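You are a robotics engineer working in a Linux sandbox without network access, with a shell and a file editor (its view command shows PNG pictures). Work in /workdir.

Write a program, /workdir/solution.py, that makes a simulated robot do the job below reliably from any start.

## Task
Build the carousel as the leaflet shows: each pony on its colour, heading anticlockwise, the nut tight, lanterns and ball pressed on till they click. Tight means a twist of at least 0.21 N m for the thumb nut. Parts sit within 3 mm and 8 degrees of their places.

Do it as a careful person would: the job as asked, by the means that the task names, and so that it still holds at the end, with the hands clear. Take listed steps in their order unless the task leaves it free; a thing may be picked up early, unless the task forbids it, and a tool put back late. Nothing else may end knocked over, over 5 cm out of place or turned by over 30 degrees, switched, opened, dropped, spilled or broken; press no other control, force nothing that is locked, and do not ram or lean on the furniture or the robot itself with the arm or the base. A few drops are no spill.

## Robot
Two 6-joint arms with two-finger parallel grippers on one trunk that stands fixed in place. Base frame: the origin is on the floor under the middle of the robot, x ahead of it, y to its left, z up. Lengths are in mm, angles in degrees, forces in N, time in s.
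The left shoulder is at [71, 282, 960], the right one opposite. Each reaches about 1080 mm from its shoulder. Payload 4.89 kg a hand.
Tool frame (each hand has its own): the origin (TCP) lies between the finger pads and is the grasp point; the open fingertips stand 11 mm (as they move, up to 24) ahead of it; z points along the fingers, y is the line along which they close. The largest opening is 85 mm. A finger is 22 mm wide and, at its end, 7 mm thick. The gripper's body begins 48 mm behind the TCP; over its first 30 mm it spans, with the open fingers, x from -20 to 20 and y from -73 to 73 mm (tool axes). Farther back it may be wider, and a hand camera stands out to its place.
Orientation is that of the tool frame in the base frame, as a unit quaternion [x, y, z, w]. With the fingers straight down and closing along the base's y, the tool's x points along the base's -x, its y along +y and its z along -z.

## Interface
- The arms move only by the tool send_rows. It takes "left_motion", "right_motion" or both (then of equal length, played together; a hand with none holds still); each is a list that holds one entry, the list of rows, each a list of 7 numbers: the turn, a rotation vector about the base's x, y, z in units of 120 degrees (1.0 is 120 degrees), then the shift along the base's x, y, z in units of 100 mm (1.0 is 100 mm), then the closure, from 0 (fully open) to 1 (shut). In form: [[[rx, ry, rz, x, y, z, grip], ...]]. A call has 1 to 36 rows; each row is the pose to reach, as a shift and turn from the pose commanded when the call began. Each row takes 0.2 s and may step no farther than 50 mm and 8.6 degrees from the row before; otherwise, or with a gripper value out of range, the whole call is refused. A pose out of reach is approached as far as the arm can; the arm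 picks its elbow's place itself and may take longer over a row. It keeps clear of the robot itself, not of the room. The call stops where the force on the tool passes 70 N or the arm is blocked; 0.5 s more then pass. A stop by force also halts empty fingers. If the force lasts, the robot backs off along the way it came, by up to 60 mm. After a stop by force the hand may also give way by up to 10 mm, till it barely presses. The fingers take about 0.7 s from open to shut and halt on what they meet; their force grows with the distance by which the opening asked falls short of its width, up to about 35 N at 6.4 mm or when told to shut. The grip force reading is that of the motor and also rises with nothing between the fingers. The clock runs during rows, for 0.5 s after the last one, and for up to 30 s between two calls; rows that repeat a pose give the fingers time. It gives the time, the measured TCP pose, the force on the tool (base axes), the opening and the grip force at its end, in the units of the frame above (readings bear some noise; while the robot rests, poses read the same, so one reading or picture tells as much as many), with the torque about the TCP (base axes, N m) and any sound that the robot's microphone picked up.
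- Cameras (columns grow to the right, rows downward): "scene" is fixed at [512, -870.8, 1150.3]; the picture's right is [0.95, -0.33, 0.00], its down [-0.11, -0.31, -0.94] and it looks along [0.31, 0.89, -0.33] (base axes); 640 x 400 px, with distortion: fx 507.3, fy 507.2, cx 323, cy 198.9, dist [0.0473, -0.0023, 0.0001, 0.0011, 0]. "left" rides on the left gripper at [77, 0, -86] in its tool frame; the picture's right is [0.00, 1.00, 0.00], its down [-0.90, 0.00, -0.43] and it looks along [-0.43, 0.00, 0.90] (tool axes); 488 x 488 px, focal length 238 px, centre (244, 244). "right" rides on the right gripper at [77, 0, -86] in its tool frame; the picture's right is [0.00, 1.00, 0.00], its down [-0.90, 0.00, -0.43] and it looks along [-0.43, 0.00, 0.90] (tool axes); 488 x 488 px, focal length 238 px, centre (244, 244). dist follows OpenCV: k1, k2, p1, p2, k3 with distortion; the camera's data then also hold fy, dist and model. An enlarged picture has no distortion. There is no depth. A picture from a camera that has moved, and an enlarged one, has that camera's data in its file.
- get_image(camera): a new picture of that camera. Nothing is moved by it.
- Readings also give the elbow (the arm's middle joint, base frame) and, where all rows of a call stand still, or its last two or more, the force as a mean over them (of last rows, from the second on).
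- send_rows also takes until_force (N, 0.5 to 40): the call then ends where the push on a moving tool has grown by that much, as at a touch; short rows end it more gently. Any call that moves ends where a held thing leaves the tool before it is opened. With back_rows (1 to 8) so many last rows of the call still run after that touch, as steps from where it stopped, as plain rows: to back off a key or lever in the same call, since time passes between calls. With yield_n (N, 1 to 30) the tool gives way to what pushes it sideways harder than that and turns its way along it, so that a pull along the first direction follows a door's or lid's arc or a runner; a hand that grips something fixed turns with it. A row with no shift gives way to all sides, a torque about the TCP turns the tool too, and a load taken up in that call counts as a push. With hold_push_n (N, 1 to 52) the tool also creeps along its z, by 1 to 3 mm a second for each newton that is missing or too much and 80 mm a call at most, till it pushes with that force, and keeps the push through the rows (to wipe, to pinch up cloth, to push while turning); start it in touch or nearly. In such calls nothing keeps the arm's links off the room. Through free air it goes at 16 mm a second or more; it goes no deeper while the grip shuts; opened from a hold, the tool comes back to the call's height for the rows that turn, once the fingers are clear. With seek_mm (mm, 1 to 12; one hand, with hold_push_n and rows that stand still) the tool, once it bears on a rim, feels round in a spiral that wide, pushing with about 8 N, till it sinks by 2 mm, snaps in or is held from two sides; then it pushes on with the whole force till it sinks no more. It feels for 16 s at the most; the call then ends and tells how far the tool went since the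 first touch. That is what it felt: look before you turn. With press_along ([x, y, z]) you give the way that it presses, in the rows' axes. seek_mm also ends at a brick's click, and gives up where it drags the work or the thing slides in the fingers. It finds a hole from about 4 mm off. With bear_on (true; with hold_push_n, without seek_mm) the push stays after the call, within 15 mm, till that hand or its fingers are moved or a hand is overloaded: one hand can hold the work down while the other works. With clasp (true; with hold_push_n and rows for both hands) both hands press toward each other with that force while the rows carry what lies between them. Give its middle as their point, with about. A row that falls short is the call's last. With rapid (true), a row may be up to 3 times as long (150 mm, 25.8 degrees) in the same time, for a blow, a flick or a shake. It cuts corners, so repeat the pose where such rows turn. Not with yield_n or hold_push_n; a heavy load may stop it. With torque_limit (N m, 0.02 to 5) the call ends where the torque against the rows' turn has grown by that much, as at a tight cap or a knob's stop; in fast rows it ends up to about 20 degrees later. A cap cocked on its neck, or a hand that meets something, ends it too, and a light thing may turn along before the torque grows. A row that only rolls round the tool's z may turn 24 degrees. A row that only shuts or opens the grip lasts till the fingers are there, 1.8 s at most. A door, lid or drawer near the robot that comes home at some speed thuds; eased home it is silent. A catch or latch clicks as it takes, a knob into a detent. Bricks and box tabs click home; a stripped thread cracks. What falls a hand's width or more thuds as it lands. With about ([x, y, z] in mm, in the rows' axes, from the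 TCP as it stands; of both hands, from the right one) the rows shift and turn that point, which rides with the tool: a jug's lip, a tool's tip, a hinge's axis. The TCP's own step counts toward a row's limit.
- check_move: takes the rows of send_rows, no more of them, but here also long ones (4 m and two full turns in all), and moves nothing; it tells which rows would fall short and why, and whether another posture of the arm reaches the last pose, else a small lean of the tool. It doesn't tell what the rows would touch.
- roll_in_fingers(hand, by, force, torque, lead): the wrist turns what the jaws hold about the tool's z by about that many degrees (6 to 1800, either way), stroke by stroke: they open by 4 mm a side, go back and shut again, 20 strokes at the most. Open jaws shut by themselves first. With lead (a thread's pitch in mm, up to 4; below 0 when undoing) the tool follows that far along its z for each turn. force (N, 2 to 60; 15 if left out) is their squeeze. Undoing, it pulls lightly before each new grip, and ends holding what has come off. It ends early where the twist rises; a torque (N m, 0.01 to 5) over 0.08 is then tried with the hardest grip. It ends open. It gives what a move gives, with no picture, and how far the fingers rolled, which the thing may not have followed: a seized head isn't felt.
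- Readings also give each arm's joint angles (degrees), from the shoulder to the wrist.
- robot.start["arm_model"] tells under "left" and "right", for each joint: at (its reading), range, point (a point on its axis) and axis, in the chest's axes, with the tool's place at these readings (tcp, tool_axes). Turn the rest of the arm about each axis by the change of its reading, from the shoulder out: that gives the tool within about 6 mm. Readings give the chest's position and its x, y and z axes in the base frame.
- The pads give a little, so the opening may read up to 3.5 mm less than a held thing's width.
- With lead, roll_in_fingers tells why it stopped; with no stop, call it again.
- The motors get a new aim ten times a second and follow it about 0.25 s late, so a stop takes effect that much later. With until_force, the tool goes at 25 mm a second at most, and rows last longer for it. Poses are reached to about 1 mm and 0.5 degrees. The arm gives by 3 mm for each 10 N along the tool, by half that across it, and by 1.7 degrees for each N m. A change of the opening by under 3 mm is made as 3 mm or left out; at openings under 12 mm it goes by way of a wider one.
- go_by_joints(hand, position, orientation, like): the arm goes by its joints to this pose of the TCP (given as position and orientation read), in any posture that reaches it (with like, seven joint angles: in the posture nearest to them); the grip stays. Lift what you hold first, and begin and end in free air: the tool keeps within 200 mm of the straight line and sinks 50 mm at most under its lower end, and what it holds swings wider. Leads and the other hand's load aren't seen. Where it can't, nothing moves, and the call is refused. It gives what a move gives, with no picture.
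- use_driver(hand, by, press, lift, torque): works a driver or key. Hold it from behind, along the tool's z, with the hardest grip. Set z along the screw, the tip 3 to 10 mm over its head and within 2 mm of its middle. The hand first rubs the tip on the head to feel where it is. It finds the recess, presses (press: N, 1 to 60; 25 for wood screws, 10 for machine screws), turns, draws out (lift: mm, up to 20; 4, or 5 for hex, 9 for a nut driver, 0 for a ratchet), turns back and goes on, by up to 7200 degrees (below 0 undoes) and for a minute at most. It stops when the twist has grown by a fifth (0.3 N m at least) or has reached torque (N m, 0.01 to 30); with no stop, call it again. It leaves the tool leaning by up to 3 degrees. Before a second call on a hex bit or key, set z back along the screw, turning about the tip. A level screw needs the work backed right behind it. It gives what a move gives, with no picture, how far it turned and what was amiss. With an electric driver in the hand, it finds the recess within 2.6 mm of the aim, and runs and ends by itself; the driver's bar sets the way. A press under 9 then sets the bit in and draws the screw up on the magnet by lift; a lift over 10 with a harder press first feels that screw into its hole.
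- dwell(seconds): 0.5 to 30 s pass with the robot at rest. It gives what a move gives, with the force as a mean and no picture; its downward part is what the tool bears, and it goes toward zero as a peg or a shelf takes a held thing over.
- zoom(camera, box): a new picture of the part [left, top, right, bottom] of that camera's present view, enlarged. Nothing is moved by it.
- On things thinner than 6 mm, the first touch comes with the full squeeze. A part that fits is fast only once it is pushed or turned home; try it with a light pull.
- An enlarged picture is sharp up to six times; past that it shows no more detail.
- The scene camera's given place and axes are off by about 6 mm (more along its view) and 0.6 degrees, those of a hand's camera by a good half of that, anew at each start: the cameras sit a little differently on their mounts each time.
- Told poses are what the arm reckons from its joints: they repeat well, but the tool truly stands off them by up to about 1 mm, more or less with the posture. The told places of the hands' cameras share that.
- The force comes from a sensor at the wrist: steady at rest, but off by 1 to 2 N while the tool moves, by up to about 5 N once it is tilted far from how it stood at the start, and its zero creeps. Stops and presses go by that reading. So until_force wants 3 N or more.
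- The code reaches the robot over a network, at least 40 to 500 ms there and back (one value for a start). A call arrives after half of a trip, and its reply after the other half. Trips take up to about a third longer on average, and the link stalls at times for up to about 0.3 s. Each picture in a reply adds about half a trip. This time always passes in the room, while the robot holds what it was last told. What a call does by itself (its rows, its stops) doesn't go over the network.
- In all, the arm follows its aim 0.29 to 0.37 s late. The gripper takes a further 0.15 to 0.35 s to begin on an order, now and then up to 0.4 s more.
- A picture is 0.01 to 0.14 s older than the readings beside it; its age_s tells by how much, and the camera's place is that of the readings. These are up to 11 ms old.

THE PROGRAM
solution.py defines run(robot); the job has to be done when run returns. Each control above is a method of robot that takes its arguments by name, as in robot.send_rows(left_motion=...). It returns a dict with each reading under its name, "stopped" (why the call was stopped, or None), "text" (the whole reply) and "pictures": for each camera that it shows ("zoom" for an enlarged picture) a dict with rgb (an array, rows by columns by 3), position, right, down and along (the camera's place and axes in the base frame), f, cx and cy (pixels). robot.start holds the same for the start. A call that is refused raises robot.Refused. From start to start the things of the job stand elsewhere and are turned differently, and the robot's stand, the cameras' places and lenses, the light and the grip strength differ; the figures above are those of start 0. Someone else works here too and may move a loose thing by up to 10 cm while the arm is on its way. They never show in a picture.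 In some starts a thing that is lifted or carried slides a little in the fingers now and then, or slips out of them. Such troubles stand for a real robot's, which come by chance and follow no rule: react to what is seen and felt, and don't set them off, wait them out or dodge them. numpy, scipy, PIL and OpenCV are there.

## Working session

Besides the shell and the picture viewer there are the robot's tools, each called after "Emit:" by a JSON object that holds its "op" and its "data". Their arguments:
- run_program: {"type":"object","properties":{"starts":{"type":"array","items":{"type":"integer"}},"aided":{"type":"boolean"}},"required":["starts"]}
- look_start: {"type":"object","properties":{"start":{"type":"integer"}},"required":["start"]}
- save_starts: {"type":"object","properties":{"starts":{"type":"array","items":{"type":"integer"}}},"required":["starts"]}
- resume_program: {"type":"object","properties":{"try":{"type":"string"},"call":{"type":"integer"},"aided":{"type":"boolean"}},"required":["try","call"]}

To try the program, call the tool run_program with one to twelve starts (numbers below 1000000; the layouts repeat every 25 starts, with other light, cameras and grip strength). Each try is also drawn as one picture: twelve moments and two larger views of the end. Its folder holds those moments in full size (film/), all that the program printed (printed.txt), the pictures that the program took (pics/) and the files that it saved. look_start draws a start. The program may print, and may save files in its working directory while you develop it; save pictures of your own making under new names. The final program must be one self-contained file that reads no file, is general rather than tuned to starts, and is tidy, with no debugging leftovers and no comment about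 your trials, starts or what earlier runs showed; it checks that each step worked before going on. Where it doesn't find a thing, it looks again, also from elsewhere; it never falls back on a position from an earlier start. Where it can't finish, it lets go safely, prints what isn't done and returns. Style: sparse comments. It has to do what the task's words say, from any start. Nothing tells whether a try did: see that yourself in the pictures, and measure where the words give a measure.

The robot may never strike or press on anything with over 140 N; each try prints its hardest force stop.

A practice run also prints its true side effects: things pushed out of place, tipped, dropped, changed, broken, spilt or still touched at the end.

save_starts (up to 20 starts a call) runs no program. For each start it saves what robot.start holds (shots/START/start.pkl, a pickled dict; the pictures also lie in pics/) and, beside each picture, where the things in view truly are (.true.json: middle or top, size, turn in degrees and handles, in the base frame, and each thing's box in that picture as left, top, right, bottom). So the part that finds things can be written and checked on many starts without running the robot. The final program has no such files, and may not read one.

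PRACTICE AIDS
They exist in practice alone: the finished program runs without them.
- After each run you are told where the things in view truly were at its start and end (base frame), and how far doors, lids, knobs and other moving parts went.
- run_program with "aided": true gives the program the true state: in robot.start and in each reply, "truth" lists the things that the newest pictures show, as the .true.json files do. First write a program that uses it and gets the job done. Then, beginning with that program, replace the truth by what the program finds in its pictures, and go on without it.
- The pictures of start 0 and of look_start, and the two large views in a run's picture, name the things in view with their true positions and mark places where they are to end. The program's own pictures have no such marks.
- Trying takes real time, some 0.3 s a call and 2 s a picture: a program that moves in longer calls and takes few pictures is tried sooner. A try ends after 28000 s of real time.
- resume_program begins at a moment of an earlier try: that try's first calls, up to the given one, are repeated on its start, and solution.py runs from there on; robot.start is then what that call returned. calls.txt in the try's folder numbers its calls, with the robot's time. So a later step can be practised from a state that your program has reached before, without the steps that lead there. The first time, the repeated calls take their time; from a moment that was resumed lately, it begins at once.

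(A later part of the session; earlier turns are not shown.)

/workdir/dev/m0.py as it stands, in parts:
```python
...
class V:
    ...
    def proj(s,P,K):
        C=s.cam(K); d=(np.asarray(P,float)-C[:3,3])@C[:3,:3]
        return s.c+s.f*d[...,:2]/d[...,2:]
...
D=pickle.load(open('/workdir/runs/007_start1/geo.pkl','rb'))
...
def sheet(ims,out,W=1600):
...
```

View /tmp/m1.png

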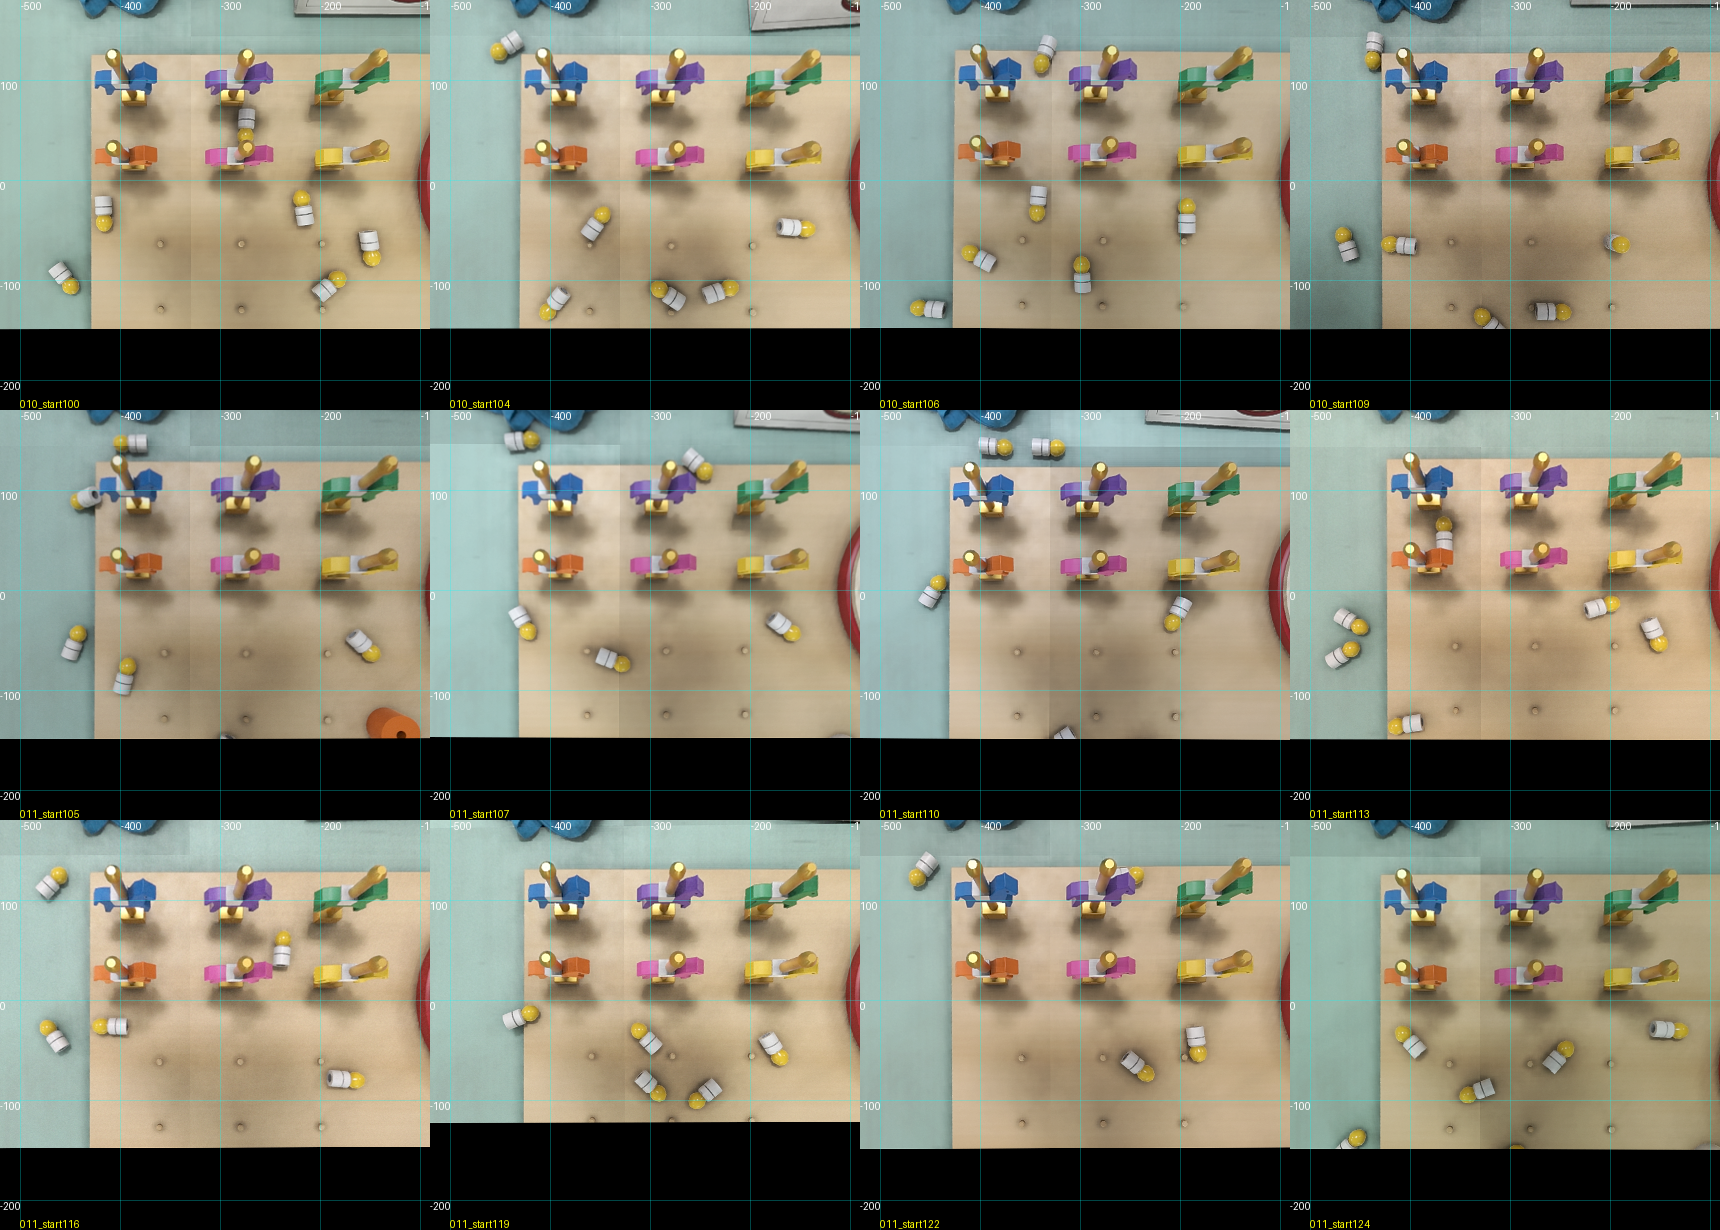

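View /tmp/m2.png

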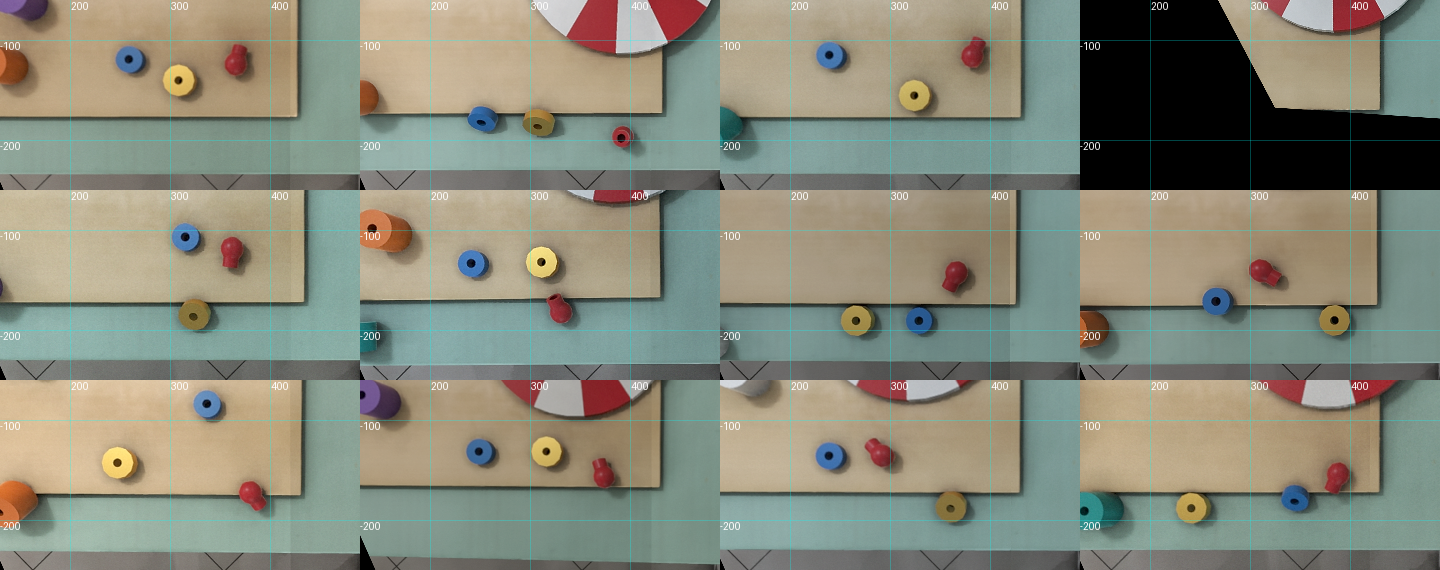

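```bash
cd /workdir
mkdir -p src; cat > src/10_geometry.py <<'E'
"""Builds the table carousel: drums, lanterns, ponies, canopy, collar, thumb nut and ball.

Lengths are in mm, angles in degrees. Poses are 4x4 matrices in the base frame.
"""
import heapq
import itertools
from functools import cached_property

import cv2
import numpy as np
from scipy.optimize import least_squares
from scipy.spatial.transform import Rotation


# ---------------------------------------------------------------- geometry

X, Y, UP = np.eye(3)
DOWN = np.diag([-1.0, 1.0, -1.0])
norm = np.linalg.norm


def unit(v):
    v = np.asarray(v, float)
    return v / np.maximum(norm(v, axis=-1, keepdims=True), 1e-12)


def rotation(vector):
    vector = np.asarray(vector, float)
    return Rotation.from_rotvec(vector.reshape(-1, 3), degrees=True).as_matrix().reshape(*vector.shape, 3)


def rotvec(R):
    return Rotation.from_matrix(R.reshape(-1, 3, 3)).as_rotvec(degrees=True).reshape(R.shape[:-1])


def turn(axis, angle):
    return rotation(np.multiply.outer(angle, axis))


def angle_between(a, b):
    return np.degrees(np.arctan2(norm(np.cross(a, b), axis=-1), np.sum(a * b, axis=-1)))


def swing(a, b):
    """The shortest turn that takes direction a to direction b."""
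    return rotation(unit(np.cross(a, b) + 1e-9 * X) * angle_between(a, b)[..., None])


def heading(angle):
    a = np.radians(angle)
    return np.stack([np.cos(a), np.sin(a), 0 * a], -1)


def azimuth(v):
    return np.degrees(np.arctan2(v[..., 1], v[..., 0]))


def wrap(angle):
    return (angle + 180) % 360 - 180


def pose(R=np.eye(3), p=(0, 0, 0)):
    p = np.asarray(p, float)
    T = np.zeros(np.broadcast_shapes(R.shape[:-2], p.shape[:-1]) + (4, 4))
    T[..., :3, :3], T[..., :3, 3], T[..., 3, 3] = R, p, 1
    return T


def inverse(T):
    return np.linalg.inv(T)


def apply(T, points):
    return np.asarray(points, float) @ T[:3, :3].T + T[:3, 3]


def shifted(T, offset):
    return pose(T[..., :3, :3], T[..., :3, 3] + offset)


def turned(T, R, about):
    return pose(R, about - R @ about) @ T


def backed(T, distance):
    return shifted(T, -distance * T[..., :3, 2])


def ramp(value, zero, one):
    return np.clip((value - zero) / (one - zero), 0, 1)


def grid(*axes):
    return np.array(list(itertools.product(*axes)), float)


def directions(count):
    k = np.arange(count) + 0.5
    z = 1 - 2 * k / count
    return heading(137.508 * k) * np.sqrt(1 - z * z)[:, None] + z[:, None] * UP


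# ---------------------------------------------------------------- the robot's build

CAMERA = pose(np.array([[0, 1, 0], [-0.90252, 0, -0.43065], [-0.43065, 0, 0.90252]]).T, [77, 0, -86])
FOCAL, PIXELS = 237.6, 488
UPPER_ARM, FOREARM, SIDE_STEP, WRIST_LINK, HAND = 425.0, 392.0, 134.0, 100.0, 242.0
OPEN = 85.0


def arm_base(side):
    return np.array([60.0, 420.0 * side, 960.0])


def solve_arm(T, side):
    """For tool poses: the reach left over (below 0: not possible), the wrist's roll, and the arm's joints."""
    x, y, z, p = (T[..., :3, k] for k in range(4))
    wrist = p - HAND * z
    w = wrist - arm_base(side)
    radius = np.maximum(np.hypot(w[..., 0], w[..., 1]), SIDE_STEP)
    pan = azimuth(w) + side * np.degrees(np.arcsin(SIDE_STEP / radius))
    ahead, across = heading(pan), heading(pan + 90)
    pitch = np.arctan2(-np.sum(z * ahead, -1), -z[..., 2])
    link = ahead * np.cos(pitch)[..., None] - UP * np.sin(pitch)[..., None]
    outer = wrist - WRIST_LINK * link + side * SIDE_STEP * across
    a, b = np.sum((outer - arm_base(side)) * ahead, -1), outer[..., 2] - arm_base(side)[2]
    span = np.hypot(a, b)
    bend = np.arccos(np.clip((span ** 2 - UPPER_ARM ** 2 - FOREARM ** 2) / (2 * UPPER_ARM * FOREARM), -1, 1))
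    lift = np.arctan2(a, b) - np.arctan2(FOREARM * np.sin(bend), UPPER_ARM + FOREARM * np.cos(bend))
    elbow = arm_base(side) + UPPER_ARM * (ahead * np.sin(lift)[..., None] + UP * np.cos(lift)[..., None])
    roll = np.degrees(np.arctan2(-np.sum(y * link, -1), -np.sum(x * link, -1)))
    spare = np.minimum.reduce([812 - span, span - 270, 169 - abs(roll), 200 * (0.93 - abs(np.sum(z * across, -1))),
                               np.degrees(lift + bend - pitch) - 15])
    inner = wrist - WRIST_LINK * link
    return spare, roll, np.stack([wrist, inner, (inner + outer) / 2, outer, 0.75 * outer + 0.25 * elbow], -2)


def tip_reach(width):
    """How far the fingertips stand ahead of the TCP at this opening."""
    return np.sqrt(57.3 ** 2 - (width / 2 - 5.8) ** 2) - 33.2


def hand_spheres(width):
    """The gripper as spheres (x, y, z, radius) in the tool frame."""
    tip, half = tip_reach(width), width / 2
    edge = np.linspace(-11, 11, 7)
    pads = np.vstack([grid(edge, [half, half + 7], [tip], [0]),
                      grid([-11, 11], [half, half + 7], tip - np.array([4, 8, 13, 18, 24, 30, 36]), [0]),
                      grid([-5, 0, 5], [half + 3.5], tip - np.array([5, 11, 17, 23, 29, 35]), [3.5]),
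                      grid([-4, 4], [half + 9.5], tip - np.array([10, 16, 22, 28, 34]), [4.5])])
    root, knuckle = np.array([half + 8, tip - 46]), np.array([half + 23, tip - 51])
    hinge = np.array([46 + half / 3.3, -77 - half / 3.5])
    links = [root + t * (np.array([13, -84]) - root) for t in (0.2, 0.4, 0.6, 0.8)]
    links = [[x, *yz, 10] for yz in links for x in (-11, 0, 11)]
    links += [[x, *yz, 9.5] for yz in (root, (root + knuckle) / 2, knuckle) for x in (-6, 6)]
    links += [[x, *(knuckle + t * (hinge - knuckle)), 9] for t in (0.25, 0.5, 0.75, 1) for x in (-4, 4)]
    side = np.vstack([pads, links, grid([-8, 8], [12], [-60, -72], [13]), grid([-6, 6], [27, 42], [-82], [15]),
                      grid([-24, 24], [18], [-95], [15]), grid([-48], [8], [-86, -98, -108], [13]),
                      grid([72, 83], [9], [-88, -98], [13]), grid([45, 58], [6], [-106], [11])])
    middle = [[0, 0, -122, 40], [0, 0, -145, 41], [0, 0, -170, 42], [0, 0, -200, 46]]
    return np.vstack([side, side * [1, -1, 1, 1], middle])


def hand_boxes(width):
    """Boxes (low corner, high corner) of the gripper that stand in its own camera's view."""
    tip, half = tip_reach(width), width / 2
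    one = np.array([[[-11.3, half + 0.3, tip - 38], [11.3, half + 7.5, tip + 0.4]],
                    [[-9, half + 6, tip - 45], [9, half + 14, tip - 5]],
                    [[-15, half, tip - 60], [15, half + 33, tip - 37]],
                    [[-20, min(half, 22), -75], [20, 70, tip - 52]],
                    [[-20, 0, -90], [20, 40, -47]]])
    return np.vstack([one, np.sort(one * [1, -1, 1], axis=1)])
E
cat > /tmp/a.py <<'E'
import sys; sys.path.insert(0,'dev')
from m0 import *
G={}; exec(open('src/10_geometry.py').read(),G)
ims=[]
for key,idx in (('grip0',0),('grip90',0),('grip90',2),('tip90',1),('tip90',2),('tip90',3)):
    h,c,_,T,w=D[key][idx]; v=V(h,c); s=3 if 'grip' in key else 3
    im=Image.fromarray((255*(v.rgb/255.)**.5).astype(np.uint8)).resize((600,600),Image.LANCZOS); d=ImageDraw.Draw(im); k=600/488
    S=G['hand_spheres'](w); P=S[:,:3]@T[:3,:3].T+T[:3,3]; u=v.proj(P,K)*k; z=(P-v.C[:3,3])@v.C[:3,2]
    for (a,b),r in zip(u,np.maximum(S[:,3]*v.f/z*k,1)): d.ellipse([a-r,b-r,a+r,b+r],outline=(0,255,0) if r>1 else (255,0,0))
    ims.append(im.crop((50,0,550,600))); print(w,G['tip_reach'](w))
sheet(ims,'/tmp/m1.png',1500)
E
python3 /tmp/a.py
```

```text
85.1 10.762796771816042
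85.1 10.762796771816042
17.3 24.02907914688126
51.1 20.58873023227077
17.3 24.02907914688126
0.0 23.80570146923902
```

View /tmp/m1.png

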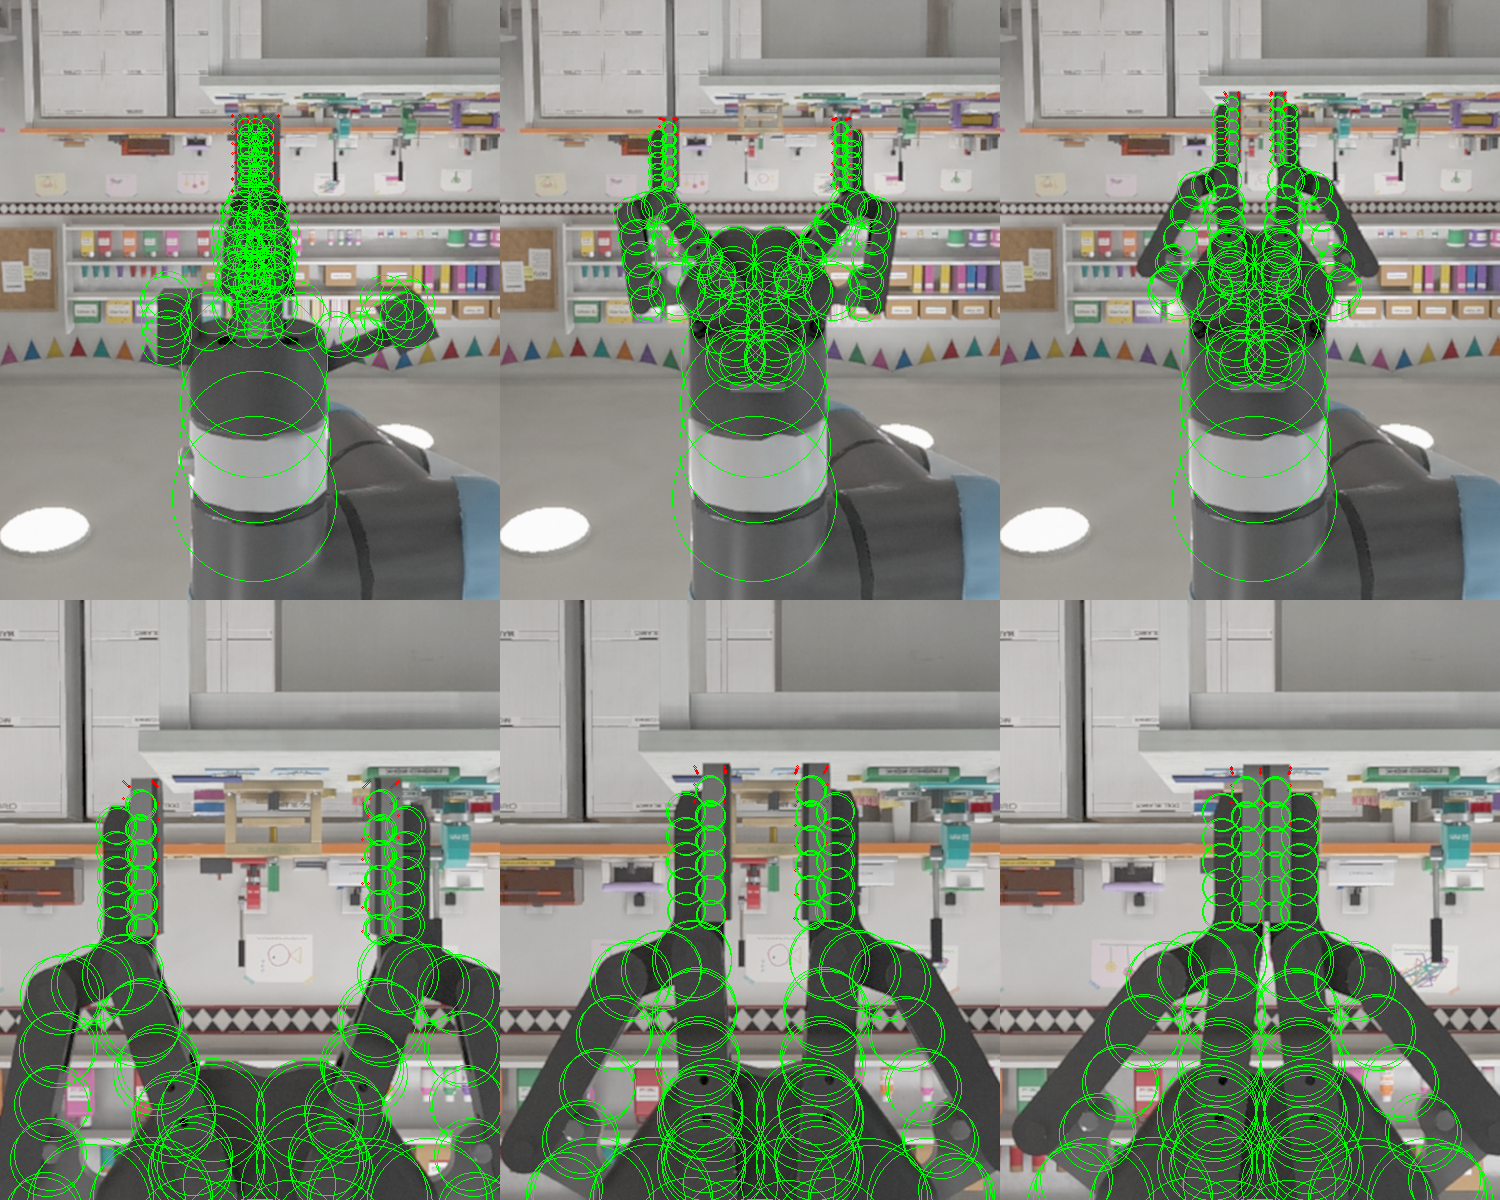

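```bash
cd /workdir && ls && cat src/10_geometry.py && nproc && free -g
```

```text
dev
pics
runs
shots
solution.py
src
start0
tab.py
tab2.py
"""Builds the table carousel: drums, lanterns, ponies, canopy, collar, thumb nut and ball.

Lengths are in mm, angles in degrees. Poses are 4x4 matrices in the base frame.
"""
import heapq
import itertools
from functools import cached_property

import cv2
import numpy as np
from scipy.optimize import least_squares
from scipy.spatial.transform import Rotation


# ---------------------------------------------------------------- geometry

X, Y, UP = np.eye(3)
DOWN = np.diag([-1.0, 1.0, -1.0])
norm = np.linalg.norm


def unit(v):
    v = np.asarray(v, float)
    return v / np.maximum(norm(v, axis=-1, keepdims=True), 1e-12)


def rotation(vector):
    vector = np.asarray(vector, float)
    return Rotation.from_rotvec(vector.reshape(-1, 3), degrees=True).as_matrix().reshape(*vector.shape, 3)


def rotvec(R):
    return Rotation.from_matrix(R.reshape(-1, 3, 3)).as_rotvec(degrees=True).reshape(R.shape[:-1])


def turn(axis, angle):
    return rotation(np.multiply.outer(angle, axis))


def angle_between(a, b):
    return np.degrees(np.arctan2(norm(np.cross(a, b), axis=-1), np.sum(a * b, axis=-1)))


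def swing(a, b):
    """The shortest turn that takes direction a to direction b."""
    return rotation(unit(np.cross(a, b) + 1e-9 * X) * angle_between(a, b)[..., None])


def heading(angle):
    a = np.radians(angle)
    return np.stack([np.cos(a), np.sin(a), 0 * a], -1)


def azimuth(v):
    return np.degrees(np.arctan2(v[..., 1], v[..., 0]))


def wrap(angle):
    return (angle + 180) % 360 - 180


def pose(R=np.eye(3), p=(0, 0, 0)):
    p = np.asarray(p, float)
    T = np.zeros(np.broadcast_shapes(R.shape[:-2], p.shape[:-1]) + (4, 4))
    T[..., :3, :3], T[..., :3, 3], T[..., 3, 3] = R, p, 1
    return T


def inverse(T):
    return np.linalg.inv(T)


def apply(T, points):
    return np.asarray(points, float) @ T[:3, :3].T + T[:3, 3]


def shifted(T, offset):
    return pose(T[..., :3, :3], T[..., :3, 3] + offset)


def turned(T, R, about):
    return pose(R, about - R @ about) @ T


def backed(T, distance):
    return shifted(T, -distance * T[..., :3, 2])


def ramp(value, zero, one):
    return np.clip((value - zero) / (one - zero), 0, 1)


def grid(*axes):
    return np.array(list(itertools.product(*axes)), float)


def directions(count):
    k = np.arange(count) + 0.5
    z = 1 - 2 * k / count
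    return heading(137.508 * k) * np.sqrt(1 - z * z)[:, None] + z[:, None] * UP


# ---------------------------------------------------------------- the robot's build

CAMERA = pose(np.array([[0, 1, 0], [-0.90252, 0, -0.43065], [-0.43065, 0, 0.90252]]).T, [77, 0, -86])
FOCAL, PIXELS = 237.6, 488
UPPER_ARM, FOREARM, SIDE_STEP, WRIST_LINK, HAND = 425.0, 392.0, 134.0, 100.0, 242.0
OPEN = 85.0


def arm_base(side):
    return np.array([60.0, 420.0 * side, 960.0])


def solve_arm(T, side):
    """For tool poses: the reach left over (below 0: not possible), the wrist's roll, and the arm's joints."""
    x, y, z, p = (T[..., :3, k] for k in range(4))
    wrist = p - HAND * z
    w = wrist - arm_base(side)
    radius = np.maximum(np.hypot(w[..., 0], w[..., 1]), SIDE_STEP)
    pan = azimuth(w) + side * np.degrees(np.arcsin(SIDE_STEP / radius))
    ahead, across = heading(pan), heading(pan + 90)
    pitch = np.arctan2(-np.sum(z * ahead, -1), -z[..., 2])
    link = ahead * np.cos(pitch)[..., None] - UP * np.sin(pitch)[..., None]
    outer = wrist - WRIST_LINK * link + side * SIDE_STEP * across
    a, b = np.sum((outer - arm_base(side)) * ahead, -1), outer[..., 2] - arm_base(side)[2]
    span = np.hypot(a, b)
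    bend = np.arccos(np.clip((span ** 2 - UPPER_ARM ** 2 - FOREARM ** 2) / (2 * UPPER_ARM * FOREARM), -1, 1))
    lift = np.arctan2(a, b) - np.arctan2(FOREARM * np.sin(bend), UPPER_ARM + FOREARM * np.cos(bend))
    elbow = arm_base(side) + UPPER_ARM * (ahead * np.sin(lift)[..., None] + UP * np.cos(lift)[..., None])
    roll = np.degrees(np.arctan2(-np.sum(y * link, -1), -np.sum(x * link, -1)))
    spare = np.minimum.reduce([812 - span, span - 270, 169 - abs(roll), 200 * (0.93 - abs(np.sum(z * across, -1))),
                               np.degrees(lift + bend - pitch) - 15])
    inner = wrist - WRIST_LINK * link
    return spare, roll, np.stack([wrist, inner, (inner + outer) / 2, outer, 0.75 * outer + 0.25 * elbow], -2)


def tip_reach(width):
    """How far the fingertips stand ahead of the TCP at this opening."""
    return np.sqrt(57.3 ** 2 - (width / 2 - 5.8) ** 2) - 33.2


def hand_spheres(width):
    """The gripper as spheres (x, y, z, radius) in the tool frame."""
    tip, half = tip_reach(width), width / 2
    edge = np.linspace(-11, 11, 7)
    pads = np.vstack([grid(edge, [half, half + 7], [tip], [0]),
                      grid([-11, 11], [half, half + 7], tip - np.array([4, 8, 13, 18, 24, 30, 36]), [0]),
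                      grid([-5, 0, 5], [half + 3.5], tip - np.array([5, 11, 17, 23, 29, 35]), [3.5]),
                      grid([-4, 4], [half + 9.5], tip - np.array([10, 16, 22, 28, 34]), [4.5])])
    root, knuckle = np.array([half + 8, tip - 46]), np.array([half + 23, tip - 51])
    hinge = np.array([46 + half / 3.3, -77 - half / 3.5])
    links = [root + t * (np.array([13, -84]) - root) for t in (0.2, 0.4, 0.6, 0.8)]
    links = [[x, *yz, 10] for yz in links for x in (-11, 0, 11)]
    links += [[x, *yz, 9.5] for yz in (root, (root + knuckle) / 2, knuckle) for x in (-6, 6)]
    links += [[x, *(knuckle + t * (hinge - knuckle)), 9] for t in (0.25, 0.5, 0.75, 1) for x in (-4, 4)]
    side = np.vstack([pads, links, grid([-8, 8], [12], [-60, -72], [13]), grid([-6, 6], [27, 42], [-82], [15]),
                      grid([-24, 24], [18], [-95], [15]), grid([-48], [8], [-86, -98, -108], [13]),
                      grid([72, 83], [9], [-88, -98], [13]), grid([45, 58], [6], [-106], [11])])
    middle = [[0, 0, -122, 40], [0, 0, -145, 41], [0, 0, -170, 42], [0, 0, -200, 46]]
    return np.vstack([side, side * [1, -1, 1, 1], middle])


def hand_boxes(width):
    """Boxes (low corner, high corner) of the gripper that stand in its own camera's view."""
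    tip, half = tip_reach(width), width / 2
    one = np.array([[[-11.3, half + 0.3, tip - 38], [11.3, half + 7.5, tip + 0.4]],
                    [[-9, half + 6, tip - 45], [9, half + 14, tip - 5]],
                    [[-15, half, tip - 60], [15, half + 33, tip - 37]],
                    [[-20, min(half, 22), -75], [20, 70, tip - 52]],
                    [[-20, 0, -90], [20, 40, -47]]])
    return np.vstack([one, np.sort(one * [1, -1, 1], axis=1)])
2
               total        used        free      shared  buff/cache   available
Mem:               3           0           3           0           0           3
Swap:              0           0           0
```

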